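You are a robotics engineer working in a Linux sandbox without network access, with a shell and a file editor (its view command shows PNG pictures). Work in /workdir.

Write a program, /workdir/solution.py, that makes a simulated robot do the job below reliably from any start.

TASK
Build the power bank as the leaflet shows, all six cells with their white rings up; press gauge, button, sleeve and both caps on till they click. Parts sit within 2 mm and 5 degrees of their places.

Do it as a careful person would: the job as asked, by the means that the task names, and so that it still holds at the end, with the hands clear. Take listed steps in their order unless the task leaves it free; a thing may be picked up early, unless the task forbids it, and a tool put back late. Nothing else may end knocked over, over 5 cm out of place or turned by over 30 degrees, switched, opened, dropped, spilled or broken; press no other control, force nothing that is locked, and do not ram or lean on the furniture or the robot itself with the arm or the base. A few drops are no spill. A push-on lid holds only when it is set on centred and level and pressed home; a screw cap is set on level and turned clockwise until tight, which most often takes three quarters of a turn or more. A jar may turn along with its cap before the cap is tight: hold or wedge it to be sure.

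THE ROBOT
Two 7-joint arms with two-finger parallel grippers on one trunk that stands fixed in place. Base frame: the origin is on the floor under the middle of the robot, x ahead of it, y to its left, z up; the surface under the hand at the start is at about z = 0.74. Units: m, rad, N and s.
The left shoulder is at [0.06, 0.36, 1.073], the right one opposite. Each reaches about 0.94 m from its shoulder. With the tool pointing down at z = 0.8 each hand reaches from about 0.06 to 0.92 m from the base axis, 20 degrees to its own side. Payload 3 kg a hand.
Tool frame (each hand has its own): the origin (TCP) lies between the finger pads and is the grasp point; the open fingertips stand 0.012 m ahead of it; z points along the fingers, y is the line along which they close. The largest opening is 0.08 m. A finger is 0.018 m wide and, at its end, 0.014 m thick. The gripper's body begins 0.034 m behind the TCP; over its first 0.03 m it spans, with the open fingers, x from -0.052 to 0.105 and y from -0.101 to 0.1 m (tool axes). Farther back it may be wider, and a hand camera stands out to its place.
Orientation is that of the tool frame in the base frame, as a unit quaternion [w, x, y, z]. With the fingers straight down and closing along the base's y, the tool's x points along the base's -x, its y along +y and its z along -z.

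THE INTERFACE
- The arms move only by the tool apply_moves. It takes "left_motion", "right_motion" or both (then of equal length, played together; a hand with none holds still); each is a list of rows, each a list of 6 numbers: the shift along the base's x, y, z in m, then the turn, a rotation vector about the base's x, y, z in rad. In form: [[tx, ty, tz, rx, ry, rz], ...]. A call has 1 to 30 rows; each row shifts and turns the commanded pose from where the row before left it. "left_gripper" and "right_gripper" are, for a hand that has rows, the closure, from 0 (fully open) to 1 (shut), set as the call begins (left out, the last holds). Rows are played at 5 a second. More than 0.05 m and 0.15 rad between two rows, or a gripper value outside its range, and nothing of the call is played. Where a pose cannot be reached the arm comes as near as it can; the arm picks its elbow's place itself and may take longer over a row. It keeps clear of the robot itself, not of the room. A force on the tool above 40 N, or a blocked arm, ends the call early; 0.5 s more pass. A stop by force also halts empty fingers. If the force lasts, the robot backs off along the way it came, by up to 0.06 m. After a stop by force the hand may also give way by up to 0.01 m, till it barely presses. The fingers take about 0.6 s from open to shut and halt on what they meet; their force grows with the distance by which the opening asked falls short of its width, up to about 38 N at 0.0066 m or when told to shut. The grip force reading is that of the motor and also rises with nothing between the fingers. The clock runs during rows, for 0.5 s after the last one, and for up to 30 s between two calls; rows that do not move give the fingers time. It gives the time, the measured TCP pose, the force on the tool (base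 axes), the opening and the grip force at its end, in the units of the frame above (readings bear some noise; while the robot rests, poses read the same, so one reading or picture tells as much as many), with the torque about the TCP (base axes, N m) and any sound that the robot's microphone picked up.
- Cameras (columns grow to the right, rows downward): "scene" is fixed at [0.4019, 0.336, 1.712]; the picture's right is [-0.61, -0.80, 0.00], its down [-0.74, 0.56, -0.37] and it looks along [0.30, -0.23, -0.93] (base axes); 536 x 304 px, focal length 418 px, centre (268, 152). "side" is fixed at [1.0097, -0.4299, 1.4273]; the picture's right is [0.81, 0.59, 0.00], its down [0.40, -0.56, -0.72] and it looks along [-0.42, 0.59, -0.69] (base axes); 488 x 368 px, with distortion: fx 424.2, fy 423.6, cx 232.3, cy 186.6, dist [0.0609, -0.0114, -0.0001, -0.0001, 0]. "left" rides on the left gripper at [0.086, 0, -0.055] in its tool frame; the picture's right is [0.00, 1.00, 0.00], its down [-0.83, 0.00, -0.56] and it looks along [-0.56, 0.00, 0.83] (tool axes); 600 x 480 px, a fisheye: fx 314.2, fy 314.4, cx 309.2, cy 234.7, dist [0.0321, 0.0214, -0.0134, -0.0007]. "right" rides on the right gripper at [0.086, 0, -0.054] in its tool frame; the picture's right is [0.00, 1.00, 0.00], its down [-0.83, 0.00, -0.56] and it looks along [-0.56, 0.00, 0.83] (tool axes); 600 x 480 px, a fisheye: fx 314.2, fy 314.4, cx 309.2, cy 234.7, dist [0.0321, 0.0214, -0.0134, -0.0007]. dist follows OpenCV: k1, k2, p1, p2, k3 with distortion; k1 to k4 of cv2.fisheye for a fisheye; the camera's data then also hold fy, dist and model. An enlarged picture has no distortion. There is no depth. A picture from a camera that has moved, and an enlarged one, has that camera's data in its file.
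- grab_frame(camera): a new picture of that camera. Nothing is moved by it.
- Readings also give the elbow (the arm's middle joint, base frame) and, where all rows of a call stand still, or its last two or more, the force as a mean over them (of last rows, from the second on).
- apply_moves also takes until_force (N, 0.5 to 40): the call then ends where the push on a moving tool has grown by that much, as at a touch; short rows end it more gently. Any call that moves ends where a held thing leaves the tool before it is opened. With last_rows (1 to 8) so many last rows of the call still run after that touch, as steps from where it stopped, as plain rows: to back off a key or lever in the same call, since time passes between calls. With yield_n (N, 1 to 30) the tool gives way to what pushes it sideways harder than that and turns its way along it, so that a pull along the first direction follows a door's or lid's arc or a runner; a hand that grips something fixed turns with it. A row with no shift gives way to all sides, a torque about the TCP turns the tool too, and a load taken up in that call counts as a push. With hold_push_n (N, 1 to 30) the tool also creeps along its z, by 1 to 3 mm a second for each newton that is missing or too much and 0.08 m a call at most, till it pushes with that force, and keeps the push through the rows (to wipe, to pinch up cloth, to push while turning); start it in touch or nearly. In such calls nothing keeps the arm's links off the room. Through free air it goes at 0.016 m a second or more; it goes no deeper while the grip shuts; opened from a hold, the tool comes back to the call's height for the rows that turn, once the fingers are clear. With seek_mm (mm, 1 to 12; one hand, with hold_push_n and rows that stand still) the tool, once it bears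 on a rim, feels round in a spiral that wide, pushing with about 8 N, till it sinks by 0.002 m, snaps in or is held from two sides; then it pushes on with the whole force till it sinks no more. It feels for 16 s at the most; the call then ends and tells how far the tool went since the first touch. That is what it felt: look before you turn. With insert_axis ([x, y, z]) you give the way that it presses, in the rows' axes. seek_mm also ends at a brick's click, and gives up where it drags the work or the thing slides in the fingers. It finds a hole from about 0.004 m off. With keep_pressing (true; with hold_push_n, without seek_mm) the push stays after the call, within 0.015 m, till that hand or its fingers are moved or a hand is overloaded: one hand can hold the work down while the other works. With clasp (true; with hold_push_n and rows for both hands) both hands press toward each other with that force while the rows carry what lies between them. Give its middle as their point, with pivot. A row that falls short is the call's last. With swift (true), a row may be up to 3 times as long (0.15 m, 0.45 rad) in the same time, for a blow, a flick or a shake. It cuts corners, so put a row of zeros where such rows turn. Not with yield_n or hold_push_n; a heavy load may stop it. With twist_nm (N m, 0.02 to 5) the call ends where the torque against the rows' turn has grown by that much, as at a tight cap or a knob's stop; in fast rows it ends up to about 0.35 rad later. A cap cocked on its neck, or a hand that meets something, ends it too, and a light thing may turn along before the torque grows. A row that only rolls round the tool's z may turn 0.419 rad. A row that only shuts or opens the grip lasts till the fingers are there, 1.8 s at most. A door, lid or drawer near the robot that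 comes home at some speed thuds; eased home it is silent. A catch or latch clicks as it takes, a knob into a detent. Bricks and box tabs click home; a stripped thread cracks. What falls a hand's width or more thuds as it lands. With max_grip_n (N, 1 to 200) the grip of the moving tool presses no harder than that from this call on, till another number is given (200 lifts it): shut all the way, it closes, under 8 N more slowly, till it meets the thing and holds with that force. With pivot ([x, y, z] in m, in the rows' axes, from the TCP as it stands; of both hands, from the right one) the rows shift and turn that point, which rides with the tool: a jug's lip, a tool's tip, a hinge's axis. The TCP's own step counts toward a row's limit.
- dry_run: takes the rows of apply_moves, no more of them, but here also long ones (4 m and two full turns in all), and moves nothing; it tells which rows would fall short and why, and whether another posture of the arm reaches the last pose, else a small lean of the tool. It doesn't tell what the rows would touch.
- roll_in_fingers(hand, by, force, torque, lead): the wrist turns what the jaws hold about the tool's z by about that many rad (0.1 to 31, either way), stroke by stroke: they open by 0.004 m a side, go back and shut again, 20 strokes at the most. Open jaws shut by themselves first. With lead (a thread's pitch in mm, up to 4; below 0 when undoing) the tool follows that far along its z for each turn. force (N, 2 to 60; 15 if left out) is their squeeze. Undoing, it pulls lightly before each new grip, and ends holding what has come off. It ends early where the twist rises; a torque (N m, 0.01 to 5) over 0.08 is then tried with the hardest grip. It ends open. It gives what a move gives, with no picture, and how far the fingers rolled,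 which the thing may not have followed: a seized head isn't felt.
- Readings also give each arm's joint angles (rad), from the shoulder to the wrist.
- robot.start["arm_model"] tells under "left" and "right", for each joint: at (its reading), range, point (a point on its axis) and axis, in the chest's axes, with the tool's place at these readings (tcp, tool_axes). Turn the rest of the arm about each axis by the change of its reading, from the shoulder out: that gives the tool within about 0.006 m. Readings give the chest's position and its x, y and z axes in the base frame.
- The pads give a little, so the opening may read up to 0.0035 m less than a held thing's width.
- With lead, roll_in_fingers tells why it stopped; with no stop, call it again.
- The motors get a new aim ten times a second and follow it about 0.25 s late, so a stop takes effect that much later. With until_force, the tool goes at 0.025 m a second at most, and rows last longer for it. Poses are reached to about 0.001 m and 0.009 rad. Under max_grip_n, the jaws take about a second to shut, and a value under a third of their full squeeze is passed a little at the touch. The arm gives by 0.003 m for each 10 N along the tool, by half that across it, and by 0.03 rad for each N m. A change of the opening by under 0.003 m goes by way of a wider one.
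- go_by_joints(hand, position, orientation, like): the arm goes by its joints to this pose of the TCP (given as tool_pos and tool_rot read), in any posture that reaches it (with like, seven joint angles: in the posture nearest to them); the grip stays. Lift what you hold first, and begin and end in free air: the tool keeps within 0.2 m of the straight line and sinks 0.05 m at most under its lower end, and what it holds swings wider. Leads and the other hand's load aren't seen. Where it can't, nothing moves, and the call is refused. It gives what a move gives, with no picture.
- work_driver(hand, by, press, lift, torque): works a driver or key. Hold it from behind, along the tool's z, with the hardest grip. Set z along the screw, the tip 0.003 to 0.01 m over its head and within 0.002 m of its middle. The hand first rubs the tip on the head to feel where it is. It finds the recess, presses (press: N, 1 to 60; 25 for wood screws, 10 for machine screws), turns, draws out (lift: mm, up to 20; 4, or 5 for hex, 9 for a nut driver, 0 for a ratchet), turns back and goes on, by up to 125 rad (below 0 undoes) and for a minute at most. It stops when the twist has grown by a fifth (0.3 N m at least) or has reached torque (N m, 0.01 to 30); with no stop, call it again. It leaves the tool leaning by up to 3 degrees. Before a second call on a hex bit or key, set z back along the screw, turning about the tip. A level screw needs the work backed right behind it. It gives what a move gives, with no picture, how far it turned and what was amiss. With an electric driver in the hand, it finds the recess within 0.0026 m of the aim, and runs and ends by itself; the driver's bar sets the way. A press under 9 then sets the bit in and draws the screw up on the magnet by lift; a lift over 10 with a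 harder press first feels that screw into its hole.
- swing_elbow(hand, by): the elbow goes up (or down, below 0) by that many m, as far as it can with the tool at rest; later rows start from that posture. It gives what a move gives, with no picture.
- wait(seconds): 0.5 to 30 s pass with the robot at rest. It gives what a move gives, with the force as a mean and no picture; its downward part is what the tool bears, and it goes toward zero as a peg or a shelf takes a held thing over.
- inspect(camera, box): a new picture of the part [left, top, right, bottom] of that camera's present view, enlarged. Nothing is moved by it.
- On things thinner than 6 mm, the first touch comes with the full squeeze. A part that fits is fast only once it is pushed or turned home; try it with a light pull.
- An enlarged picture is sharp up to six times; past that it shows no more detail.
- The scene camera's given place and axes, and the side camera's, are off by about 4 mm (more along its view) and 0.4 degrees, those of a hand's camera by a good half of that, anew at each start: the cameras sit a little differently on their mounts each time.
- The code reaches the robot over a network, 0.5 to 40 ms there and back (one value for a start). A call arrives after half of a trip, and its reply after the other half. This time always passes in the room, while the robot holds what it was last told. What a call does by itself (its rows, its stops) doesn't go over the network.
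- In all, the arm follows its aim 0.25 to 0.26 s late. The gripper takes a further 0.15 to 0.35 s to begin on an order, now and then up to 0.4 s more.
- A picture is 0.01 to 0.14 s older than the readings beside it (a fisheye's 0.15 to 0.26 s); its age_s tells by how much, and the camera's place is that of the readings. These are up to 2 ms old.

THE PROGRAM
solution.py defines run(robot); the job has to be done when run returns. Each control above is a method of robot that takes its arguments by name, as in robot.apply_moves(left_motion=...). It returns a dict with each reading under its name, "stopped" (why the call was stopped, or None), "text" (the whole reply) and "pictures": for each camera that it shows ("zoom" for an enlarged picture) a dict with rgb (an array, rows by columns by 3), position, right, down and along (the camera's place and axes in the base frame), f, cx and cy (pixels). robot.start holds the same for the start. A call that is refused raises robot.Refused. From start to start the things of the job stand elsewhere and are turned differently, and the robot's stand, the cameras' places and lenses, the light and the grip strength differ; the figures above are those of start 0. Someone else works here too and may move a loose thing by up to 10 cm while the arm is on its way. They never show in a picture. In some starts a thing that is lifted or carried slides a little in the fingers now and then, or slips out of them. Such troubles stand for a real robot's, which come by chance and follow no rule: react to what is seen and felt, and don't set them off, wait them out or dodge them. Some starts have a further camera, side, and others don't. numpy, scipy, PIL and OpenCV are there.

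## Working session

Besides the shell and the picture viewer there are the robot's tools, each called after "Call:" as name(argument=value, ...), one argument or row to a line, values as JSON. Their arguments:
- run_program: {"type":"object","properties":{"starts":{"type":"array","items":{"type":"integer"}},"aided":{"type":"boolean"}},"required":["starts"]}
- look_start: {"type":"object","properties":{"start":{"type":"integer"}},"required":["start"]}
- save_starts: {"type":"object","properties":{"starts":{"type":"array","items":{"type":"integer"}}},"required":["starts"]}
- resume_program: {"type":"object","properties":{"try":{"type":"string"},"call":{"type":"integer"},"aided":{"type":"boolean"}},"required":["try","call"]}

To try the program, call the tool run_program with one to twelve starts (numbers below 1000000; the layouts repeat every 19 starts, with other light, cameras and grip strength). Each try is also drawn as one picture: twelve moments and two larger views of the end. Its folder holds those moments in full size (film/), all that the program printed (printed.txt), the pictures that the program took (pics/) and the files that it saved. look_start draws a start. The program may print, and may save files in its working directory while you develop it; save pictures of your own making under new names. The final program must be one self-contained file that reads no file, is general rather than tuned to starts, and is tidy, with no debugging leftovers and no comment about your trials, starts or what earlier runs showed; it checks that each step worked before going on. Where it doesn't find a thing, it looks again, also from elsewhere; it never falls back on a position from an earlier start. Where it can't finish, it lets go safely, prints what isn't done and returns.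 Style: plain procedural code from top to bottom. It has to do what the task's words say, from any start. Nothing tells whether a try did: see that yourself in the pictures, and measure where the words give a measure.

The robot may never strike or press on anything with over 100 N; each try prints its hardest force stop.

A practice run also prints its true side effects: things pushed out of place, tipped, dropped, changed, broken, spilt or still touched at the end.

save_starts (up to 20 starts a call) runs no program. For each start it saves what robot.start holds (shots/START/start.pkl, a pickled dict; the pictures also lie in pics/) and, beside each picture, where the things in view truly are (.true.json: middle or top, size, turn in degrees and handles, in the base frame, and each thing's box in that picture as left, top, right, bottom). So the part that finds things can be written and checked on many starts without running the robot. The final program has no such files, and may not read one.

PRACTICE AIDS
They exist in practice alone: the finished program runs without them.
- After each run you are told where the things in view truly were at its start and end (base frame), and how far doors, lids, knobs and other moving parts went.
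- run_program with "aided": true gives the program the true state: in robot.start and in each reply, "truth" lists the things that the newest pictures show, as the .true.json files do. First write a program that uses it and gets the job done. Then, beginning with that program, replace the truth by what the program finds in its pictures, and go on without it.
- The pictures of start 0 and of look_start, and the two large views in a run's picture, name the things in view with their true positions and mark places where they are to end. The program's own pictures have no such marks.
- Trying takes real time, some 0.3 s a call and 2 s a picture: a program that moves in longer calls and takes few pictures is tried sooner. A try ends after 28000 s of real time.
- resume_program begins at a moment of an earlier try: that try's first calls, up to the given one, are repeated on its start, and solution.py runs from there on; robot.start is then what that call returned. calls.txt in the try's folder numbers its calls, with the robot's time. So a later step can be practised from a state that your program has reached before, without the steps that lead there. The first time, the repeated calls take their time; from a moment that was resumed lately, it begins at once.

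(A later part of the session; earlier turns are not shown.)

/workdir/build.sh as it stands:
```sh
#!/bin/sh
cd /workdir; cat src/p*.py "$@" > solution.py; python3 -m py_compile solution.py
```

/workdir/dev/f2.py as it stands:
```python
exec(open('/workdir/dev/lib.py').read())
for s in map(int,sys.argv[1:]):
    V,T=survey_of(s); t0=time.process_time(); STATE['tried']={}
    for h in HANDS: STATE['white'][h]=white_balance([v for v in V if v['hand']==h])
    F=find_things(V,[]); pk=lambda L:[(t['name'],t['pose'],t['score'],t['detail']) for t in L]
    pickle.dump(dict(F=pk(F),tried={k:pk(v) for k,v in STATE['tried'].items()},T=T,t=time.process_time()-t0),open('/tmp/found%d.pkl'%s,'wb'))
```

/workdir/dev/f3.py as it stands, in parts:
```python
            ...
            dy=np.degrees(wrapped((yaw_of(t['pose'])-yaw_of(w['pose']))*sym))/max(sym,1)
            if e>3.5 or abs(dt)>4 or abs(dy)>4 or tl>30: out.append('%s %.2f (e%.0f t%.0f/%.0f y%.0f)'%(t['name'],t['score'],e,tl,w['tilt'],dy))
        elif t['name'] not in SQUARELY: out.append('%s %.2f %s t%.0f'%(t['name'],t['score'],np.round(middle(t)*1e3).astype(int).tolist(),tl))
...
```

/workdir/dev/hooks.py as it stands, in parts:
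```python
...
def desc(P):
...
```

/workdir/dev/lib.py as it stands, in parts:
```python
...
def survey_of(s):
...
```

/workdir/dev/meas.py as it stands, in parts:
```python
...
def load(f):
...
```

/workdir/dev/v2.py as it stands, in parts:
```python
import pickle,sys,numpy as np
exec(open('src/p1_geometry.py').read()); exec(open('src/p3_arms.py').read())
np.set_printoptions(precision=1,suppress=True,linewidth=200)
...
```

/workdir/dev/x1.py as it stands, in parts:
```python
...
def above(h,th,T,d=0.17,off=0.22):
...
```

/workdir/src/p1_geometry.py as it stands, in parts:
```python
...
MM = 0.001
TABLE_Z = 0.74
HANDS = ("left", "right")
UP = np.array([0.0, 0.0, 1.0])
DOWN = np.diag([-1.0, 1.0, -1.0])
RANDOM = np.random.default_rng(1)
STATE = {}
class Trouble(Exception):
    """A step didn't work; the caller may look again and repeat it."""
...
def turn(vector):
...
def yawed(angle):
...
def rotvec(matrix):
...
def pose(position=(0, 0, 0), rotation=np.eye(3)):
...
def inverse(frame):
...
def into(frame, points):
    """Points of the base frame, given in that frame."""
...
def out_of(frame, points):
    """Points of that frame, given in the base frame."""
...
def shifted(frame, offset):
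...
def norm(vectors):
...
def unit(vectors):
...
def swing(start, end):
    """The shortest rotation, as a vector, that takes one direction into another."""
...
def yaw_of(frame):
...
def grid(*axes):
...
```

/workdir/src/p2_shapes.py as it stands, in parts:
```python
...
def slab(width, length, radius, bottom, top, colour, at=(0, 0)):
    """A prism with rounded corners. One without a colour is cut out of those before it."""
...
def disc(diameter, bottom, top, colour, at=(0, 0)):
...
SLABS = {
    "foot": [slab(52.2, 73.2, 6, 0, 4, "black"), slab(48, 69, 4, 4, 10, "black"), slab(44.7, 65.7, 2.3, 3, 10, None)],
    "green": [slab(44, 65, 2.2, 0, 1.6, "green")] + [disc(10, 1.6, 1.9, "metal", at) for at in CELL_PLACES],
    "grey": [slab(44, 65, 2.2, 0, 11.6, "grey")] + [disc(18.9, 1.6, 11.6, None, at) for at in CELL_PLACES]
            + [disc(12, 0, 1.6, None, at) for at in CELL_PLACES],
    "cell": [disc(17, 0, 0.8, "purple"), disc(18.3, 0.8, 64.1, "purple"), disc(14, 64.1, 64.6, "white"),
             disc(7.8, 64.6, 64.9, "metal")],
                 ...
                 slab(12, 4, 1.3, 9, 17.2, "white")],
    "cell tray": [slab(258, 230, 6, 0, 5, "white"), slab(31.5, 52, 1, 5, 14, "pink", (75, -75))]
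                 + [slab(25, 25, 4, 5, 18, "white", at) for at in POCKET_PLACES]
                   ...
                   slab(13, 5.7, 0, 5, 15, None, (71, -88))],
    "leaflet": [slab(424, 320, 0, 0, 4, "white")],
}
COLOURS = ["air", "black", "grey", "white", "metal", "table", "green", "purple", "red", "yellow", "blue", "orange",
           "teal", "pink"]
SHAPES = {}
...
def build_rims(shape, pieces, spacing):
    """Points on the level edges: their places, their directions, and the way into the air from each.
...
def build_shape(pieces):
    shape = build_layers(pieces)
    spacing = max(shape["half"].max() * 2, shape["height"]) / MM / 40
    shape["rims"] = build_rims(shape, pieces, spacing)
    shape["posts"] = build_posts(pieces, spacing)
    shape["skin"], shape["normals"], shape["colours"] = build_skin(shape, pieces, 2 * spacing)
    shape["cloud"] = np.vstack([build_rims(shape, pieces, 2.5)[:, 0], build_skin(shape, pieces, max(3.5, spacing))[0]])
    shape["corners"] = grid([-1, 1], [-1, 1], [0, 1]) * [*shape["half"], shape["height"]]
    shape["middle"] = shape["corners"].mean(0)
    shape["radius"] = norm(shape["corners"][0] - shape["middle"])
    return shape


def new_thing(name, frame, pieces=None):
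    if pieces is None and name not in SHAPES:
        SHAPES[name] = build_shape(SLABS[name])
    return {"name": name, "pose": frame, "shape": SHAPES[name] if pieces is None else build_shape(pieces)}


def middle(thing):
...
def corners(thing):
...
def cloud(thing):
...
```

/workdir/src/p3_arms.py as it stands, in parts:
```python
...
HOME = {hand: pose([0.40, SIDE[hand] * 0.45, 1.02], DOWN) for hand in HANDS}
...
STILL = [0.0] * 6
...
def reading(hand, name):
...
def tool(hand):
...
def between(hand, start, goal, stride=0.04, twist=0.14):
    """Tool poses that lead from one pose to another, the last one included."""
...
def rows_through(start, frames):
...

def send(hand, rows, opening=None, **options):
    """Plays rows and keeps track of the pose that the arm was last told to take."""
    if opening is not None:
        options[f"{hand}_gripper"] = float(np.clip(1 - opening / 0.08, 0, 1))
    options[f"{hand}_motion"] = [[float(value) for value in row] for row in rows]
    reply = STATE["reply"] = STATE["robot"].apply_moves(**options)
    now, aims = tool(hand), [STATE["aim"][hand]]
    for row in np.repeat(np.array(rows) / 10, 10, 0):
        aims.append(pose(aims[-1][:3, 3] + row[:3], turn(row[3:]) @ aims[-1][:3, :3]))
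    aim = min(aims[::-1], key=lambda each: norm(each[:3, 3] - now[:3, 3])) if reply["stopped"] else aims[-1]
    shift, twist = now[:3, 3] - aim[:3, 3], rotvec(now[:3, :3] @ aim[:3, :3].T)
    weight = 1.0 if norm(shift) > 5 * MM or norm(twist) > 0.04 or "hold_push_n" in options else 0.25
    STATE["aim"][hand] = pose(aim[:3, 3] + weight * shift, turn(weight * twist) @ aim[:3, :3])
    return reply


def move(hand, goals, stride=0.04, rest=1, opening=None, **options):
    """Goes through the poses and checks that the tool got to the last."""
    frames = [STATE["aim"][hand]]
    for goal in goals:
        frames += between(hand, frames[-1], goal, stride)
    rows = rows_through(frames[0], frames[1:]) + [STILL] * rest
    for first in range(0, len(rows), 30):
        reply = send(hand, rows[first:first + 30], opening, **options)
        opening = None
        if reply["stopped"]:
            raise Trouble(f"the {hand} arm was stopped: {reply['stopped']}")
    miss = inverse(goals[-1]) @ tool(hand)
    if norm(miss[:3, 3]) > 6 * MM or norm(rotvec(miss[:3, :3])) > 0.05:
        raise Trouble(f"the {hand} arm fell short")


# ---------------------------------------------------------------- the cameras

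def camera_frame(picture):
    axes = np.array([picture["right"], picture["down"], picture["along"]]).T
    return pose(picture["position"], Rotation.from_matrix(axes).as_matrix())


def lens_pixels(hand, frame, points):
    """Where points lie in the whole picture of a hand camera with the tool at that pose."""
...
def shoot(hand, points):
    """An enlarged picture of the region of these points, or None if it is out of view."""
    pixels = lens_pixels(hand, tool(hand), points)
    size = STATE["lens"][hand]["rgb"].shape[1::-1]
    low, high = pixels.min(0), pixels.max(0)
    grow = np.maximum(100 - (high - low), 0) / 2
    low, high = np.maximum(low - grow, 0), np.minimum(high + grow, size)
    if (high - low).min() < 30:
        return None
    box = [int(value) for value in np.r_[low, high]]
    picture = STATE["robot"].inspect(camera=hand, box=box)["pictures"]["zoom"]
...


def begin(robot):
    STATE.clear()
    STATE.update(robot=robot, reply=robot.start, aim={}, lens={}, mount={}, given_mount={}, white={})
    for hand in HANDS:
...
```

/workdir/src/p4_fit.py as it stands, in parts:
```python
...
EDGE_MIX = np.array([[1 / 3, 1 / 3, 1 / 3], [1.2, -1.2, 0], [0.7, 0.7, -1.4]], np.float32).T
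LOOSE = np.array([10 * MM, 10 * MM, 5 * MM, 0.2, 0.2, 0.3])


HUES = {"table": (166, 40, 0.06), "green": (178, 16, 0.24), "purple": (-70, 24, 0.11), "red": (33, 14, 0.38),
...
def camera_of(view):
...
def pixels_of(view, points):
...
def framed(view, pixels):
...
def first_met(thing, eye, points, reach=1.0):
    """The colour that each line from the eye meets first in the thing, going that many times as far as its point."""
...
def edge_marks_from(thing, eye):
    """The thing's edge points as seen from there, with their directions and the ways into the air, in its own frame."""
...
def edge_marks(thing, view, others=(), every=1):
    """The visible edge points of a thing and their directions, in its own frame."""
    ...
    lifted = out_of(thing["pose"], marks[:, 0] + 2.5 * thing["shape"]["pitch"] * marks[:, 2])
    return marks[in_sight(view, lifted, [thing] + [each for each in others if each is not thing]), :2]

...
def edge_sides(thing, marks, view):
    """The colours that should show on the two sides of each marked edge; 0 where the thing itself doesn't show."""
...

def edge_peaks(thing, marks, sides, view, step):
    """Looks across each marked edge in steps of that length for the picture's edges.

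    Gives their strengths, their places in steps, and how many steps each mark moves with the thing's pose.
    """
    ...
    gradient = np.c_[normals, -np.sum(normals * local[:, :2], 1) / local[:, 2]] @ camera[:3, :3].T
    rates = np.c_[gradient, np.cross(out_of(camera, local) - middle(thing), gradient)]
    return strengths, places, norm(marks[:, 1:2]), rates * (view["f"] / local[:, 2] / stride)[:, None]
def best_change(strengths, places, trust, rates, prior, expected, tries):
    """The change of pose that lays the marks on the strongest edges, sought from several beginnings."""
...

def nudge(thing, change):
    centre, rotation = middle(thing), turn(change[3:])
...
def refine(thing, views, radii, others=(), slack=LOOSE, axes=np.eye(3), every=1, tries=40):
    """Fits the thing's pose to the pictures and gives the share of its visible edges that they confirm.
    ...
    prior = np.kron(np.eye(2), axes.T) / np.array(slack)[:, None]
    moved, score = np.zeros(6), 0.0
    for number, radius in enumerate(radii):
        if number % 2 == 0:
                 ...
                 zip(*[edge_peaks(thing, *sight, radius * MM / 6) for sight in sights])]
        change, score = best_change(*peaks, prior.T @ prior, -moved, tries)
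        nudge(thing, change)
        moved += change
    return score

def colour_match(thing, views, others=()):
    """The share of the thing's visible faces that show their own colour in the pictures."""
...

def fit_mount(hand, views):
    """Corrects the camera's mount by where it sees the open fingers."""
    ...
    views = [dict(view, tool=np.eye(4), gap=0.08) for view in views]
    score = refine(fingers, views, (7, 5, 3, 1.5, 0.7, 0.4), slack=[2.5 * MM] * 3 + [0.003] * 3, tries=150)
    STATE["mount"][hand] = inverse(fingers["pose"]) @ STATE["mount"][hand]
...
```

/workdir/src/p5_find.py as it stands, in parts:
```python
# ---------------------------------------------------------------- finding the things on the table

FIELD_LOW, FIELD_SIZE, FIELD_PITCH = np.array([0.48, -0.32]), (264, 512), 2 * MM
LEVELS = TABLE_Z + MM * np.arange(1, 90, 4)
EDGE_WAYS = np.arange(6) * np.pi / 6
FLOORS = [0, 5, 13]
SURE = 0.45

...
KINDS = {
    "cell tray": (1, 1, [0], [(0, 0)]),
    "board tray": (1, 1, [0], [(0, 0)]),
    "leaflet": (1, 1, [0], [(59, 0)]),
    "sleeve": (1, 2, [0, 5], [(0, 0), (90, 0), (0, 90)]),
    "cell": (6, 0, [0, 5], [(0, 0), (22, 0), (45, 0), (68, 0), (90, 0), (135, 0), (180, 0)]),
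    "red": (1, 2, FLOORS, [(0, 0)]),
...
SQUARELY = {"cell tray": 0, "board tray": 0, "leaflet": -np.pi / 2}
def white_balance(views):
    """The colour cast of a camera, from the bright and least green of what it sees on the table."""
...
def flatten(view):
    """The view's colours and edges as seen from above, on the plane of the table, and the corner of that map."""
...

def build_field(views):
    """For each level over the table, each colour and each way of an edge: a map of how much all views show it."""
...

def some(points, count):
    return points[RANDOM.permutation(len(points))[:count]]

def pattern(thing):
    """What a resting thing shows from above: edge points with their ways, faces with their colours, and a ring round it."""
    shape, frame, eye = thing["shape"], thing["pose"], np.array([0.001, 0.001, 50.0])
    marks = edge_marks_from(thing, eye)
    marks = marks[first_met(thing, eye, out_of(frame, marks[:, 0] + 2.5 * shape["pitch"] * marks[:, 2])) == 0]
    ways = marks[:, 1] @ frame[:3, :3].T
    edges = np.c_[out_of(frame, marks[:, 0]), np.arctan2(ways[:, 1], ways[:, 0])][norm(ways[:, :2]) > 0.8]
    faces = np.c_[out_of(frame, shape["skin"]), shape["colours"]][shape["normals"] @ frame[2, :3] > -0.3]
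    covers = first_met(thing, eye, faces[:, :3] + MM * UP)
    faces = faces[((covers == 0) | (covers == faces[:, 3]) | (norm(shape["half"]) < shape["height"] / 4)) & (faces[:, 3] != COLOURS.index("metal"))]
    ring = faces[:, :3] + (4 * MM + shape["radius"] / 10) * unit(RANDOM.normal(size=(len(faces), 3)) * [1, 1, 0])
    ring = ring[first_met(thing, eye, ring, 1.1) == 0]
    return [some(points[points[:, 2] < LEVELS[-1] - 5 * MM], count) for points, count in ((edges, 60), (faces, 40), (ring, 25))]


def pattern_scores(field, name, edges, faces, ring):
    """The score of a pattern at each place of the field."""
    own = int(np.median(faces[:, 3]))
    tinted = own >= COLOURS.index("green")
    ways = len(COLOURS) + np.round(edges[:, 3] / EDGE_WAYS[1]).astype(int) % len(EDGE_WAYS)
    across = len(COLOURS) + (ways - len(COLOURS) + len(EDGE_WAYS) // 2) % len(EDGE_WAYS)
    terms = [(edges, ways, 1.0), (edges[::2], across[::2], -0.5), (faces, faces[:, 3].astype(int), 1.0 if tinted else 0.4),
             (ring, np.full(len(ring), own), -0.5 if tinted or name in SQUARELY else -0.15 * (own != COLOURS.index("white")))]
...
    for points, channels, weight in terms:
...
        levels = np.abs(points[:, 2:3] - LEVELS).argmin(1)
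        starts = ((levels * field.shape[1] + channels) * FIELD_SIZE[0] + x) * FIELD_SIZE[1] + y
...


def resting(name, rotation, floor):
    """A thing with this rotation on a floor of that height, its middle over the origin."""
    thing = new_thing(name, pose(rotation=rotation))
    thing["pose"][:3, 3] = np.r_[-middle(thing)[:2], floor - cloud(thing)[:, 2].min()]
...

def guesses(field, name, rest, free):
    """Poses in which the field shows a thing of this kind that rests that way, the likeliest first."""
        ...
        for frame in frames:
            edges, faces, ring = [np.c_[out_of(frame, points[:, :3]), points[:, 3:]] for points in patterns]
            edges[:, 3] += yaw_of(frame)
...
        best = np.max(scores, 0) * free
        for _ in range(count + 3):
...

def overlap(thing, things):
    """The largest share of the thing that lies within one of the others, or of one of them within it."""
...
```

View /workdir/pics/m.png

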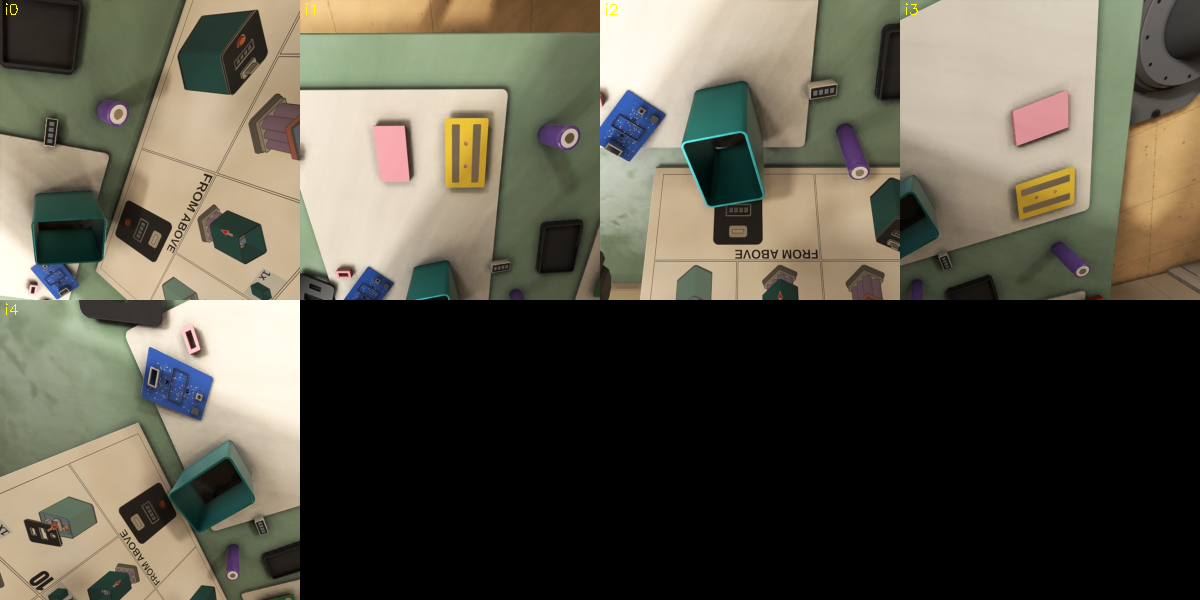

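```bash
cd /workdir && python3 - <<'E'
p='src/p2_shapes.py'; s=open(p).read()
s=s.replace('''"cell": [disc(17, 0, 0.8, "purple"), disc(18.3, 0.8, 64.1, "purple"), disc(14, 64.1, 64.6, "white"),''','''"cell": [disc(14, 0, 0.6, "metal"), disc(18.3, 0.6, 64.1, "purple"), disc(14, 64.1, 64.6, "white"),''')
open(p,'w').write(s)

p='src/p4_fit.py'; s=open(p).read()
s=s.replace('''        change, score = best_change(*peaks, prior.T @ prior, -moved, tries)
''','''        change, score = best_change(*peaks, prior.T @ prior, -moved, tries)
        thing["marks"] = peaks[2].sum()
''')
s=s.replace('''    moved, score = np.zeros(6), 0.0
''','''    moved, score, thing["marks"] = np.zeros(6), 0.0, 0.0
''')
open(p,'w').write(s)

p='src/p5_find.py'; s=open(p).read()
a=s.index('def build_field'); b=s.index('def some')
s=s[:a]+'''def paint(mask, things, place):
    """Clears the mask where the things show; of a tray, only its edges. Place gives the cells of points."""
    for thing in things:
        if "tray" in thing["name"]:
            for cell in place(out_of(thing["pose"], thing["shape"]["outline"]))[:, ::-1].round().astype(int).tolist():
                cv2.circle(mask, cell, 1, 0, -1)
        else:
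            hull = cv2.convexHull(place(cloud(thing))[:, ::-1].round().astype(np.int32))
            cv2.polylines(cv2.fillConvexPoly(mask, hull, 0), [hull], True, 0, 2)
    return mask


def build_field(views, explained=(), levels=LEVELS):
    """For each level over the table, each colour and each way of an edge: a map of how much all views show it.

    What the explained things account for is left out.
    """
    flats = []
    for view in views:
        if "flat" not in view:
            view["flat"] = flatten(view)
        (flat, low), eye = view["flat"], camera_of(view)[:3, 3]
        mask = paint(np.ones(flat.shape[:2], np.uint8), explained, lambda points: (
            eye[:2] - low + (points - eye)[:, :2] * (eye[2] - TABLE_Z) / np.maximum(eye[2] - points[:, 2:], 0.02)) / FIELD_PITCH)
        flats.append((flat * mask[..., None], low, eye))
    field = np.zeros((len(LEVELS) + 1, len(COLOURS) + len(EDGE_WAYS), *FIELD_SIZE), np.uint8)
    for maps, level in zip(field, levels):
        total = np.zeros((*FIELD_SIZE, len(maps)), np.uint16)
        for flat, low, eye in flats:
            scale = (eye[2] - level) / (eye[2] - TABLE_Z)
            corner = (eye[:2] + (low - eye[:2]) * scale - FIELD_LOW) / FIELD_PITCH
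            first = np.clip(corner, 0, FIELD_SIZE).astype(int)
            last = np.clip(corner + np.array(flat.shape[:2]) * scale, first, FIELD_SIZE).astype(int)
            if (last > first).all():
                warp = np.c_[scale * np.eye(2), (corner - first)[::-1]]
                total[first[0]:last[0], first[1]:last[1]] += cv2.warpAffine(flat, warp, tuple((last - first)[::-1].tolist()))
        maps[:] = np.moveaxis(total * (15 / np.maximum(total[..., :1], 500).astype(np.float32)) + 0.5, 2, 0)
    return field


'''+s[b:]
a=s.index('def overlap')
s=s[:a]+'''def clashes(thing, things):
    """Whether one of the things, of much the same colour, already takes this one's place."""
    for each in things:
        if each["name"] == thing["name"] or any({each["name"], thing["name"]} <= group for group in ALIKE):
            for inner, outer in ((thing, each), (each, thing)):
                box = outer["shape"]["corners"][-1] - outer["shape"]["middle"]
                if (np.abs(into(outer["pose"], middle(inner)) - outer["shape"]["middle"]) < box + 7 * MM).all():
                    return True
    return False


def views_of(thing, views):
    return [view for view in views if framed(view, pixels_of(view, cloud(thing)[::9])).mean() > 0.05]


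def choose_twin(thing, views, radii, others, slack=LOOSE):
    """Of the poses in which a thing looks much the same, takes the one whose edges the views confirm best."""
    centre = pose(thing["shape"]["middle"])
    twins = [dict(thing, pose=thing["pose"] @ centre @ pose(rotation=turn(np.radians(angles))) @ inverse(centre))
             for angles in [(0, 0, 0)] + TWINS.get(thing["name"], [])]
    scores = np.array([refine(twin, views, radii, [each for each in others if each is not thing], slack) for twin in twins])
    evidence = (scores - scores.max() / 2) * [twin["marks"] * (1 + 0.02 * twin["pose"][2, 2]) for twin in twins]
    thing["pose"] = twins[np.argmax(evidence)]["pose"]
    thing["ev"] = evidence
    return scores[np.argmax(evidence)]


def best_apart(tried, things, count):
    """The best of the tried things that clash neither with each other nor with the things."""
    chosen = []
    for thing in sorted(tried, key=lambda each: -each["score"]):
        if len(chosen) < count and not clashes(thing, things + chosen):
            chosen.append(thing)
    return chosen


def find_kind(field, views, name, count, things):
    tried, sure = [], []
    STATE.setdefault("tried", {})[name] = tried
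    slack = [4 * MM, 4 * MM, 0.2 * MM, 0.001, 0.001, 0.02] if name in SQUARELY else LOOSE
    for rest in KINDS[name][3]:
        found = guesses(field, name, rest)
        for likeness, frame in found[:count + 3]:
            thing = new_thing(name, frame)
            if clashes(thing, things + sure):
                continue
            seen = views_of(thing, views)
            edges = refine(thing, seen, (7, 5, 3.5, 3), things + sure, slack, every=2 - (name in SQUARELY))
            thing["detail"] = (likeness, edges, colour_match(thing, seen, things + sure))
            thing["score"] = edges * likeness
            tried.append(thing)
            sure = best_apart([each for each in tried if each["score"] > SURE], things, count)
            if len(sure) == count:
                return sure
    return best_apart(tried, things, count)


def find_things(views, known):
    """All the things that the views show, beside those that are known."""
    field, things = build_field(views), list(known)
    for name, (count, *_) in KINDS.items():
        count -= sum(thing["name"] == name for thing in known)
        if count > 0:
            if name in ("gauge", "dust cap"):
                field = build_field(views, things, LEVELS[:9])
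            for thing in find_kind(field, views, name, count, things):
                if name in TWINS:
                    choose_twin(thing, views_of(thing, views), (4, 3), things)
                things.append(thing)
    return things


'''
s=s.replace('def guesses(field, name, rest, free)','def guesses(field, name, rest)').replace('np.max(scores, 0) * free','np.max(scores, 0)')
s=s.replace('SURE = 0.45','''SURE = 0.6
ALIKE = [{"cell tray", "board tray"}, {"grey", "foot", "top cap"}]
TWINS = {"cell": [(180, 0, 0)], "top cap": [(0, 0, 180)], "blue": [(0, 0, 180)],
         "gauge": [(90, 0, 0), (180, 0, 0), (270, 0, 0)]}''')
s=s.replace(', (135, 0), (180, 0)])',', (180, 0)])').replace('[(0, 0), (90, 0), (0, 90)]),\n    "dust','[(0, 0), (90, 0), (180, 0), (0, 90)]),\n    "dust')
open(p,'w').write(s)
p='src/p2_shapes.py'; s=open(p).read()
s=s.replace('''    shape["cloud"] = np.vstack([build_rims(shape, pieces, 2.5)[:, 0], ''','''    shape["outline"] = build_rims(shape, pieces, 2.5)[:, 0]
    shape["cloud"] = np.vstack([shape["outline"], ''')
open(p,'w').write(s)
E
sed -i "s/for k in good: print.*/for k in good: print(k,np.sort(good[k])[:5],'med %.2f'%np.median(good[k]),'false',np.sort(false[k])[::-1][:4])/; s/if e>3.5 or abs(dt)>4 or abs(dy)>4 or tl>30/if e>(4 if s in(8,9,10,11,12,14,15,16,17) else 10) or abs(dt)>6 or abs(dy)>4 or tl>30/; s/elif t\['name'\]=='leaflet'.*/elif 0: pass/; s/else: out.append('T%s.*//" dev/f3.py
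(python3 dev/f2.py 0 1 2 3 4 5 6 7 8 &  python3 dev/f2.py 9 10 11 12 13 14 15 16 17; wait); python3 dev/f3.py
```

```text
0 52s 20 cell 0.72 (e5 t45/45 y0); button 0.65 (e7 t11/0 y0); gauge 0.46 (e6 t8/0 y2); dust cap 0.27 [761, 8, 756] t3
1 39s 20 button 0.89 (e2 t7/0 y0); gauge 0.46 (e106 t102/0 y18); dust cap 0.34 [572, -133, 753] t0
2 40s 20 cell 0.77 (e8 t139/40 y0); gauge 0.61 (e247 t106/0 y10); dust cap 0.48 [611, 139, 745] t0
3 41s 20 button 0.57 (e2 t7/0 y0); dust cap 0.33 [845, 67, 751] t1
4 41s 19 button 0.53 (e4 t8/0 y0); gauge 0.60 (e4 t7/0 y0); dust cap 0.48 [726, 155, 744] t2
5 48s 20 foot 0.32 (e5 t7/0 y0); gauge 0.56 (e35 t88/0 y14); dust cap 0.58 [634, -216, 751] t0
6 41s 20 cell 0.77 (e2 t90/90 y0); button 0.88 (e4 t9/0 y0); gauge 0.53 (e367 t107/90 y-81); dust cap 0.48 [642, -177, 750] t1
7 32s 20 button 0.64 (e4 t19/0 y0); dust cap 0.56 [816, 123, 752] t1
8 29s 20 gauge 0.52 (e2 t8/0 y2); dust cap 0.67 [711, 142, 748] t1
9 43s 20 dust cap 0.57 [620, 124, 750] t1
10 32s 20 gauge 0.75 (e2 t6/0 y-1); dust cap 0.53 [712, 133, 754] t2
11 32s 20 gauge 0.69 (e1 t10/0 y-1); dust cap 0.39 [636, -83, 753] t1
12 36s 20 button 0.90 (e4 t3/0 y0); dust cap 0.43 [714, 83, 756] t1
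13 45s 20 cell 0.73 (e9 t136/45 y0); button 0.71 (e10 t7/0 y0); gauge 0.76 (e289 t89/13 y-90); dust cap 0.30 [566, -138, 750] t5
14 44s 20 cell 0.70 (e2 t180/0 y0); cell 0.53 (e2 t180/0 y0); cell 0.47 (e1 t179/0 y0); button 0.17 (e430 t15/0 y0)
15 37s 20 cell 0.73 (e6 t0/0 y0); cell 0.61 (e1 t90/90 y0); gauge 0.65 (e2 t14/0 y-3); dust cap 0.39 [719, -105, 753] t4
16 34s 20 cell 0.77 (e3 t90/90 y0); gauge 0.59 (e1 t8/0 y-0); dust cap 0.72 [807, 100, 751] t1
17 28s 20 dust cap 0.48 [681, -78, 748] t2
cell tray [0.15 0.21 0.21 0.22 0.22] med 0.30 false [0.18 0.15 0.15 0.14]
board tray [0.13 0.14 0.16 0.16 0.16] med 0.20 false [0.05 0.05 0.05 0.04]
leaflet [0.16 0.21 0.23 0.25 0.29] med 0.36 false [0.28 0.24 0.19 0.17]
sleeve [0.57 0.64 0.72 0.72 0.73] med 0.82 false [0.18 0.15 0.15 0.15]
cell [0.33 0.42 0.44 0.46 0.47] med 0.81 false [0.48 0.47 0.46 0.44]
red [0.4  0.55 0.56 0.66 0.66] med 0.77 false [0.25 0.24 0.19 0.18]
blue [0.3  0.48 0.5  0.53 0.54] med 0.65 false [0.18 0.17 0.17 0.14]
yellow [0.48 0.62 0.79 0.8  0.81] med 1.10 false [0.07 0.05]
green [0.42 0.51 0.52 0.64 0.65] med 0.72 false [0.15 0.14 0.13 0.08]
button [0.17 0.53 0.57 0.64 0.65] med 0.87 false [0.17 0.13 0.13 0.12]
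grey [0.29 0.31 0.36 0.38 0.4 ] med 0.47 false [0.26 0.26 0.25 0.25]
foot [0.32 0.39 0.44 0.44 0.45] med 0.55 false [0.25 0.2  0.19 0.18]
top cap [0.24 0.29 0.31 0.39 0.39] med 0.46 false [0.15]
gauge [0.46 0.46 0.52 0.53 0.56] med 0.60 false [0.53 0.51 0.48 0.48]
dust cap [0.27 0.3  0.33 0.34 0.35] med 0.48 false [0.29 0.29 0.29 0.26]
```

```bash
cd /workdir && cat > dev/f6.py <<'E'
exec(open('/workdir/dev/lib.py').read())
ims=[]
for s in map(int,sys.argv[1:]):
    V,T=survey_of(s); d=pickle.load(open('/tmp/found%d.pkl'%s,'rb'))
    for h in HANDS: STATE['white'][h]=white_balance([v for v in V if v['hand']==h])
    K=[new_thing(f[0],f[1]) for f in d['F'] if f[0] not in('gauge','dust cap')]
    f=build_field(V,K,LEVELS[:9]); e=f[1:4,len(COLOURS):].max(1).max(0)
    im=np.dstack([e*17]*3).astype(np.uint8); im[...,0]=np.maximum(im[...,0],(15-f[2,0])*5)
    for k,c in (('gauge',(0,255,0)),('dust cap',(0,0,255))):
        for t in d['tried'][k]:
            if t[2]>.3: p=(middle(new_thing(k,t[1]))[:2]-FIELD_LOW)/FIELD_PITCH; cv2.circle(im,(int(p[1]),int(p[0])),10,c,1)
    ims.append(im[::-1,::-1])
cv2.imwrite('pics/m.png',np.vstack([np.hstack(ims[i:i+2]) for i in range(0,len(ims),2)]))
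E
python3 dev/f6.py 13 2 6 11
```

```text
(no output)
```

View /workdir/pics/m.png

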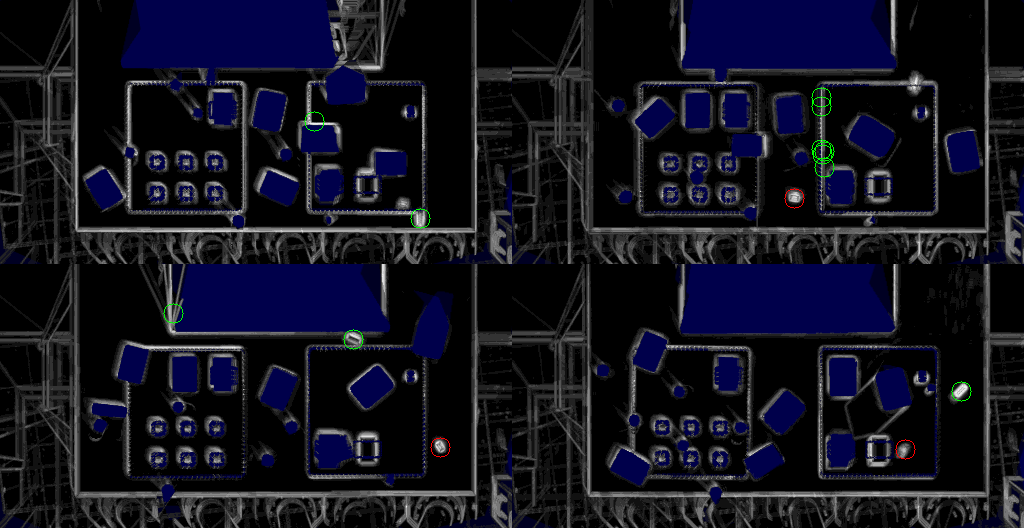

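```bash
cd /workdir && python3 - <<'E'
p='src/p5_find.py'; s=open(p).read()
a=s.index('def pattern(thing)'); b=s.index('def resting')
s=s[:a]+'''def pattern(thing):
    """What a resting thing shows from above.

    These are its edge points across and along, each with its way, then its faces with their colours, and a ring round it.
    """
    shape, frame, eye = thing["shape"], thing["pose"], np.array([0.001, 0.001, 50.0])
    marks = edge_marks_from(thing, eye)
    marks = marks[first_met(thing, eye, out_of(frame, marks[:, 0] + 2.5 * shape["pitch"] * marks[:, 2])) == 0]
    ways = marks[:, 1] @ frame[:3, :3].T
    edges = np.c_[out_of(frame, marks[:, 0]), np.arctan2(ways[:, 1], ways[:, 0])][norm(ways[:, :2]) > 0.12]
    edges = edges[norm(ways[norm(ways[:, :2]) > 0.12]) > (0.1 if thing["name"] in SQUARELY else 0.3)] if 0 else edges[norm(ways[norm(ways[:, :2]) > 0.12]) > 0.8]
    across = np.abs(np.sin(edges[:, 3])) < 0.7
    faces = np.c_[out_of(frame, shape["skin"]), shape["colours"]][shape["normals"] @ frame[2, :3] > -0.3]
    covers = first_met(thing, eye, faces[:, :3] + MM * UP)
    shown = (covers == 0) | (covers == faces[:, 3]) | (norm(shape["half"]) < shape["height"] / 4)
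    faces = faces[shown & (faces[:, 3] != COLOURS.index("metal"))]
    ring = faces[:, :3] + (4 * MM + shape["radius"] / 10) * unit(RANDOM.normal(size=(len(faces), 3)) * [1, 1, 0])
    ring = ring[first_met(thing, eye, ring, 1.1) == 0]
    return [some(points[points[:, 2] < LEVELS[-1] - 5 * MM], 33) for points in (edges[across], edges[~across], faces, ring)]


def field_sum(field, points, channels, weight):
    """For each place of the field, the weighted mean of the channels at these points round it, in 12000ths."""
    count = FIELD_SIZE[0] * FIELD_SIZE[1]
    x, y = np.round(points[:, :2] / FIELD_PITCH).astype(int).T
    starts = ((np.abs(points[:, 2:3] - LEVELS).argmin(1) * field.shape[1] + channels) * FIELD_SIZE[0] + x) * FIELD_SIZE[1] + y
    scores = np.zeros(count, np.int16)
    for group in np.array_split(starts, len(starts) // 17 + 1):
        total = np.zeros(count, np.uint8)
        for start in group:
            total += field.ravel()[start:start + count]
        scores += total * np.int16(round(800 * weight / max(len(points), 1)))
    return scores.reshape(FIELD_SIZE)


def pattern_scores(field, name, across, along, faces, ring):
    """The score of a pattern at each place of the field."""
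    sides = []
    for edges in (across, along):
        ways = np.round(edges[:, 3] / EDGE_WAYS[1]).astype(int)
        sides.append(field_sum(field, edges, len(COLOURS) + ways % 6, 1.0)
                     + field_sum(field, edges[::3], len(COLOURS) + (ways[::3] + 3) % 6, -0.5))
    scores = np.minimum(*sides) // 4 * 3 + np.maximum(*sides) // 4
    own, table = int(np.median(faces[:, 3])), COLOURS.index("table")
    if name in SQUARELY:
        return scores + field_sum(field, faces, table, -0.5) + field_sum(field, ring, table, 0.5)
    if own > table:
        return scores + field_sum(field, faces, faces[:, 3].astype(int), 1.0) + field_sum(field, ring, own, -0.5)
    scores += field_sum(field, faces, faces[:, 3].astype(int), 0.4)
    return scores if COLOURS[own] == "white" else scores + field_sum(field, ring, own, -0.15)


'''+s[b:]
s=s.replace('''    edges = np.c_[out_of(frame, marks[:, 0]), np.arctan2(ways[:, 1], ways[:, 0])][norm(ways[:, :2]) > 0.12]
    edges = edges[norm(ways[norm(ways[:, :2]) > 0.12]) > (0.1 if thing["name"] in SQUARELY else 0.3)] if 0 else edges[norm(ways[norm(ways[:, :2]) > 0.12]) > 0.8]
''','''    edges = np.c_[out_of(frame, marks[:, 0]), np.arctan2(ways[:, 1], ways[:, 0])][norm(ways[:, :2]) > 0.45]
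''')
s=s.replace('''            edges, faces, ring = [np.c_[out_of(frame, points[:, :3]), points[:, 3:]] for points in patterns]
            edges[:, 3] += yaw_of(frame)
            scores.append(pattern_scores(field, name, edges, faces, ring))''','''            across, along, faces, ring = [np.c_[out_of(frame, points[:, :3]), points[:, 3:]] for points in patterns]
            twist = [0, 0, 0, np.arctan2(frame[1, 0], frame[0, 0])]
            scores.append(pattern_scores(field, name, across + twist, along + twist, faces, ring))''')
s=s.replace('cv2.circle(mask, cell, 1, 0, -1)','cv2.circle(mask, cell, 2, 0, -1)').replace('[hull], True, 0, 2)','[hull], True, 0, 3)')
open(p,'w').write(s)
E
cat > /tmp/t.py <<'E'
exec(open('/workdir/dev/lib.py').read())
for s in (8,10,12):
    V,T=survey_of(s); d=pickle.load(open('/tmp/found%d.pkl'%s,'rb'))
    for h in HANDS: STATE['white'][h]=white_balance([v for v in V if v['hand']==h])
    F=[new_thing(f[0],f[1]) for f in d['F']]
    def sc(t,pieces):
        u=new_thing(t['name'],t['pose'],pieces); return refine(u,views_of(u,V),(4,3,2),F[3:],[4 * MM, 4 * MM, 0.2 * MM, 0.001, 0.001, 0.02])
    print(s,'len',[round(sc(F[1],[slab(L,230,6,0,5,'white')]),2) for L in (254,256,258,260,262)],'wid',[round(sc(F[1],[slab(258,L,6,0,5,'white')]),2) for L in (226,228,230,232,234)],'leaf',[round(sc(F[2],[slab(L,320,0,0,4,'white')]),2) for L in (412,416,420,424,428,432)], desc(F[2]['pose']))
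E
python3 /tmp/t.py
```

```text
8 len [0.45, 0.45, 0.52, 0.52, 0.43] wid [0.46, 0.53, 0.52, 0.46, 0.45] leaf [0.41, 0.39, 0.43, 0.41, 0.39, 0.4] (958.66 173.45 877.36) yaw -91.61 tilt 58.98
10 len [0.51, 0.51, 0.63, 0.59, 0.53] wid [0.45, 0.45, 0.62, 0.47, 0.47] leaf [0.58, 0.48, 0.51, 0.54, 0.49, 0.5] (954.85 206.43 877.39) yaw -90.64 tilt 58.98
12 len [0.56, 0.56, 0.62, 0.69, 0.56] wid [0.45, 0.45, 0.61, 0.47, 0.44] leaf [0.49, 0.46, 0.47, 0.47, 0.46, 0.45] (959.57 152.08 877.02) yaw -89.83 tilt 59.02
```

```bash
cd /workdir && python3 - <<'E'
p='src/p2_shapes.py'; s=open(p).read()
s=s.replace('slab(258, 230','slab(260, 230').replace('slab(424, 320, 0, 0, 4','slab(420, 300, 0, 0, 4').replace('max(3.5, spacing))[0]])','np.clip(spacing, 3.5, 7))[0]])')
s=s.replace('''def new_thing(name, frame, pieces=None):
    if pieces is None and name not in SHAPES:
        SHAPES[name] = build_shape(SLABS[name])
    return {"name": name, "pose": frame, "shape": SHAPES[name] if pieces is None else build_shape(pieces)}
''','''def new_thing(name, frame):
    if name not in SHAPES:
        SHAPES[name] = build_shape(SLABS[name])
    return {"name": name, "pose": frame, "shape": SHAPES[name]}


def without(things, *left_out):
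    return [thing for thing in things if not any(thing is each for each in left_out)]
''')
open(p,'w').write(s)

p='src/p3_arms.py'; s=open(p).read()
a=s.index('def send'); b=s.index('# ---------------------------------------------------------------- the cameras')
s=s[:a]+'''def send(hand, rows, opening=None, **options):
    """Plays rows, and keeps track of the pose that the arm was last told to take and of what it holds."""
    if opening is not None:
        options[f"{hand}_gripper"] = float(np.clip(1 - opening / 0.08, 0, 1))
    options[f"{hand}_motion"] = [[float(value) for value in row] for row in rows]
    reply = STATE["reply"] = STATE["robot"].apply_moves(**options)
    STATE["snaps"] += sum("heard" in line and "snap" in line for line in reply["text"].splitlines())
    now, aims = tool(hand), [STATE["aim"][hand]]
    for row in np.repeat(np.array(rows) / 10, 10, 0):
        aims.append(pose(aims[-1][:3, 3] + row[:3], turn(row[3:]) @ aims[-1][:3, :3]))
    aim = min(aims[::-1], key=lambda each: norm(each[:3, 3] - now[:3, 3])) if reply["stopped"] else aims[-1]
    shift, twist = now[:3, 3] - aim[:3, 3], rotvec(now[:3, :3] @ aim[:3, :3].T)
    weight = 1.0 if norm(shift) > 2.5 * MM or norm(twist) > 0.03 else 0.25
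    if not reply["stopped"] and norm(reading(hand, "contact_force")) > 6:
        weight = 0.0
    STATE["aim"][hand] = pose(aim[:3, 3] + weight * shift, turn(weight * twist) @ aim[:3, :3])
    held = STATE["held"]
    if held and held["hand"] == hand:
        held["thing"]["pose"] = now @ held["grip"]
        if reading(hand, "finger_gap") < max(held["width"] - 6 * MM, held["width"] / 4):
            STATE.update(held=None, unsure=True)
            raise Trouble(f"the {held['thing']['name']} is not between the fingers")
    return reply["stopped"]


def play(hand, rows, opening=None, **options):
    """Plays any number of rows, up to a stop, and tells what stopped them."""
    for first in range(0, len(rows), 30):
        stopped = send(hand, rows[first:first + 30], opening if first == 0 else None, **options)
        if stopped:
            return stopped
    return None


def is_at(hand, goal, distance=3 * MM, angle=0.03):
    miss = inverse(goal) @ tool(hand)
    return norm(miss[:3, 3]) < distance and norm(rotvec(miss[:3, :3])) < angle


def move(hand, legs, stride=0.04, opening=None, **options):
    """Goes through the legs, each a list of poses, with a pause after each, and checks that the tool got to the end."""
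    for _ in range(3):
        rows, frames = [], [STATE["aim"][hand]]
        for leg in legs:
            frames = frames[-1:]
            for goal in leg:
                frames += between(hand, frames[-1], goal, stride)
            rows += rows_through(frames[0], frames[1:]) + [STILL]
        stopped = play(hand, rows + [STILL], opening, **options)
        if stopped:
            STATE["unsure"] = True
            raise Trouble(f"the {hand} arm was stopped: {stopped}")
        if is_at(hand, frames[-1]):
            return
        if not is_at(hand, frames[-1], 0.03, 0.2):
            break
        legs, opening = [frames[-1:]], None
    raise Trouble(f"the {hand} arm fell short")


def settle(hand, goal, across, height):
    """Brings the tool within these distances of a pose close by, in small steps."""
    for _ in range(14):
        now = tool(hand)
        shift, twist = goal[:3, 3] - now[:3, 3], rotvec(goal[:3, :3] @ now[:3, :3].T)
        if np.abs(shift[:2]).max() < across and abs(shift[2]) < height and abs(twist[2]) < across / 0.04:
            break
        send(hand, [0.6 * np.r_[shift, twist], STILL])


def lower(hand, depth, force, stride=0.8 * MM):
    """Goes down by that much at the most, till the push has grown by that force; tells whether it has."""
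    count = int(np.ceil(max(depth, 0.1 * MM) / stride))
    return bool(play(hand, [[0, 0, -max(depth, 0) / count, 0, 0, 0]] * count + [STILL] * 2, until_force=force))


'''+s[b:]
s=s.replace('STATE.update(robot=robot, reply=robot.start, aim={}, lens={}, mount={}, given_mount={}, white={})','''STATE.update(robot=robot, reply=robot.start, aim={}, lens={}, mount={}, given_mount={}, white={}, snaps=0, surveys=0,
                 things=[], stack=[], held=None, hand="left", unsure=True, mistakes=[], failures=[])''')
s=s.replace('''    """An enlarged picture of the region of these points, or None if it is out of view."""''','''    """An enlarged picture of the region of these points."""''').replace('''        return None
    box = [int''','''        raise Trouble(f"the {hand} camera doesn't see the place")
    box = [int''')
s=s.replace('''def begin(robot):''','''def look(hand, things, margin=6 * MM):
    return shoot(hand, np.vstack([corners(thing) + margin * unit(corners(thing) - middle(thing)) for thing in things]))


def begin(robot):''')
open(p,'w').write(s)

p='src/p4_fit.py'; s=open(p).read()
s=s.replace('def edge_peaks(thing, marks, sides, view, step):','def edge_peaks(thing, marks, sides, view, step, centre):').replace("each mark moves with the thing's pose.","each mark moves with a shift\n    of the thing and with a turn about that centre.").replace('out_of(camera, local) - middle(thing), gradient','out_of(camera, local) - centre, gradient')
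a=s.index('def nudge'); b=s.index('def colour_match')
s=s[:a]+'''def refine(group, views, radii, others=(), slack=LOOSE, axes=np.eye(3), every=1, tries=40):
    """Fits a rigid group of things to the pictures and gives the share of its visible edges that they confirm.

    Each radius (mm) is one round of search. The slack tells how far the pose may be off, along and about the axes.
    """
    prior = np.kron(np.eye(2), axes.T) / np.array(slack)[:, None]
    moved, score, group[0]["marks"] = np.zeros(6), 0.0, 0.0
    for number, radius in enumerate(radii):
        if number % 2 == 0:
            sights = [(thing, edge_marks(thing, view, group + without(others, *group), every), view)
                      for thing in group for view in views]
            sights = [(thing, marks, edge_sides(thing, marks, view), view)
                      for thing, marks, view in sights if len(marks) * every >= 12]
        if not sights:
            return 0.0
        centre = middle(group[0])
        peaks = [np.vstack(each) for each in zip(*[edge_peaks(*sight, radius * MM / 6, centre) for sight in sights])]
        change, score = best_change(*peaks, prior.T @ prior, -moved, tries)
        rotation = turn(change[3:])
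        for thing in group:
            thing["pose"] = pose(centre + change[:3] - rotation @ centre, rotation) @ thing["pose"]
        group[0]["marks"] = peaks[2].sum()
        moved += change
    return score


'''+s[s.index('def fit_mount'):]
s=s.replace('[thing] + [each for each in others if each is not thing]), :2]','[thing] + without(others, thing)), :2]').replace('score = refine(fingers, views','score = refine([fingers], views')
s=s.replace('LOOSE = np.array([10 * MM, 10 * MM, 5 * MM, 0.2, 0.2, 0.3])\n\n','LOOSE = (10 * MM, 10 * MM, 5 * MM, 0.2, 0.2, 0.3)\nLEVEL = (10 * MM, 10 * MM, 0.02 * MM, 0.0005, 0.0005, 0.3)')
open(p,'w').write(s)

p='src/p5_find.py'; s=open(p).read()
s=s.replace('''refine(twin, views, radii, [each for each in others if each is not thing], slack)''','refine([twin], views, radii, without(others, thing), slack)').replace('    thing["ev"] = evidence\n','')
s=s.replace('''            edges = refine(thing, seen, (7, 5, 3.5, 3), things + sure, slack, every=2 - (name in SQUARELY))
            thing["detail"] = (likeness, edges, colour_match(thing, seen, things + sure))
            thing["score"] = edges * likeness
''','''            edges = refine([thing], seen, (7, 5, 3.5, 3), things + sure, slack, every=2 - (name in SQUARELY))
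            doubts = sum(kind == name and norm(place - middle(thing)) < 0.01 for kind, place in STATE["mistakes"])
            thing["score"] = edges * likeness * 0.6 ** doubts
            thing["detail"] = (likeness, edges)
''')
s=s.replace('''    slack = [4 * MM, 4 * MM, 0.2 * MM, 0.001, 0.001, 0.02] if name in SQUARELY else LOOSE
''','''    slack = LEVEL if name in SQUARELY else LOOSE
''')
s=s.replace('''                things.append(thing)
    return things
''','''                if name not in SQUARELY:
                    locate(thing, views_of(thing, views), (3, 2.5), things)
                things.append(thing)
    return things
''')
s=s.replace('''def best_apart(''','''def laid_flat(thing, things):
    """The thing as it would lie on the table or a tray, or None if it is far from that."""
    frame, centre = thing["pose"], middle(thing)
    axis = np.argmax(np.abs(frame[2, :3]))
    normal = frame[:3, axis] * np.sign(frame[2, axis])
    if KINDS[thing["name"]][1] == 0 and axis != 2:
        normal = unit(UP - frame[:3, 2] * frame[2, 2])
    rotation = turn(swing(normal, UP))
    flat = dict(thing, pose=pose(centre - rotation @ centre, rotation) @ frame)
    floors = heights_at(ground([each for each in things if "tray" in each["name"]]), cloud(flat) * 0.75 + centre / 4)
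    drop = cloud(flat)[:, 2].min() - np.quantile(floors, 0.8)
    if normal[2] < 0.9 or abs(drop) > 5 * MM or (thing["name"] == "dust cap" and axis != 2):
        return None
    return dict(flat, pose=shifted(flat["pose"], -drop * UP))


def locate(thing, views, radii, things, slack=LOOSE):
    """Fits a thing to the views: as lying flat, unless they speak clearly against that."""
    score = refine([thing], views, radii, things, slack)
    flat = laid_flat(thing, things)
    flat_score = refine([flat], views, (max(radii[0], 2), *radii[1:]), without(things, thing), LEVEL) if flat else 0.0
    thing["flat"] = flat_score > 0.88 * score
    if thing["flat"]:
        thing["pose"], score = flat["pose"], flat_score
    return score


def best_apart(''')
s=s.replace('''# ---------------------------------------------------------------- finding the things on the table
''','''# ---------------------------------------------------------------- the heights of what stands on the table

GROUND_LOW, GROUND_SIZE, GROUND_PITCH = np.array([0.36, -0.45]), (500, 860), 1.5 * MM


def ground_cells(points):
    return np.clip(((points[..., :2] - GROUND_LOW) / GROUND_PITCH).astype(int), 0, np.array(GROUND_SIZE) - 1)


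def ground(things):
    """A map of the greatest height of these things over each place of the table."""
    heights = np.full(GROUND_SIZE, TABLE_Z, np.float32)
    for thing in things:
        points, reach = cloud(thing), 7 if "tray" in thing["name"] else 18
        cells = ground_cells(points)
        low, high = cells.min(0), cells.max(0) + 1
        patch = np.zeros(high - low + 4 * reach, np.float32)
        np.maximum.at(patch, tuple((cells - low + 2 * reach).T), points[:, 2].astype(np.float32))
        patch = cv2.morphologyEx(patch, cv2.MORPH_CLOSE, np.ones((2 * reach + 1, 2 * reach + 1)))
        window = heights[low[0]:high[0], low[1]:high[1]]
        np.maximum(window, patch[2 * reach:-2 * reach, 2 * reach:-2 * reach], out=window)
    return heights


def widened(heights, margin):
    size = 2 * round(margin / GROUND_PITCH) + 1
    return cv2.dilate(heights, cv2.getStructuringElement(cv2.MORPH_ELLIPSE, (size, size)))


def heights_at(heights, points):
    cells = ground_cells(points)
    return heights.take(cells[..., 0] * GROUND_SIZE[1] + cells[..., 1])


# ---------------------------------------------------------------- finding the things on the table
''')
open(p,'w').write(s)

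p='dev/lib.py'; s=open(p).read()
s=s.replace('white={})','white={},mistakes=[])'); open(p,'w').write(s)
E
cat > dev/s1.py <<'E'
def run(robot):
    robot=Spy(robot); begin(robot); V=[]; C=[]
    for h in HANDS:
        move(h,[[HOME[h]]])
        C+=[shoot(h, out_of(tool(h), grid([-12, 12], [34 * side, 58 * side], [-9, 14]) * MM)) for side in (-1, 1)]
        fit_mount(h,C[-2:])
    for h,cols in (('right',[-0.16]),('left',[0.08,0.32,0.56])):
        st=[(y,(0.76,y+0.10,1.055),-1.4) for y in cols]+[(y,(0.60,y,1.055),0) for y in cols[::-1]]+[(y,(0.75,y-0.10,1.055),1.25) for y in cols]
        for y,c,yaw in st:
            R=yawed(yaw)@DOWN; T=pose(np.array(c)-R@STATE['mount'][h][:3,3],R)
            move(h,[[T]])
            for x in (0.635,0.865):
                V.append(shoot(h,grid([x-.125,x,x+.125],[y-.13,y,y+.13],[0.745])))
        move(h,[[HOME[h]]])
    for v in C: v.pop('pyramid',0)
    pickle.dump(dict(V=V,C=C,mount=STATE['mount'],given=STATE['given_mount'],truth=robot.truth),open('survey.pkl','wb'))
class Spy:
    def __init__(s,r): s.r=r; s.start=r.start; s.truth=list(r.start.get('truth',[]))
    def __getattr__(s,n):
        def f(**k):
            r=getattr(s.r,n)(**k)
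            for t in r.get('truth',[]) or []:
                if not any(t['name']==u['name'] and norm(np.array(t['centre'])-u['centre'])<.005 for u in s.truth): s.truth.append(t)
            return r
        return f
E
./build.sh dev/hooks.py dev/s1.py && echo ok
```

```text
ok
```

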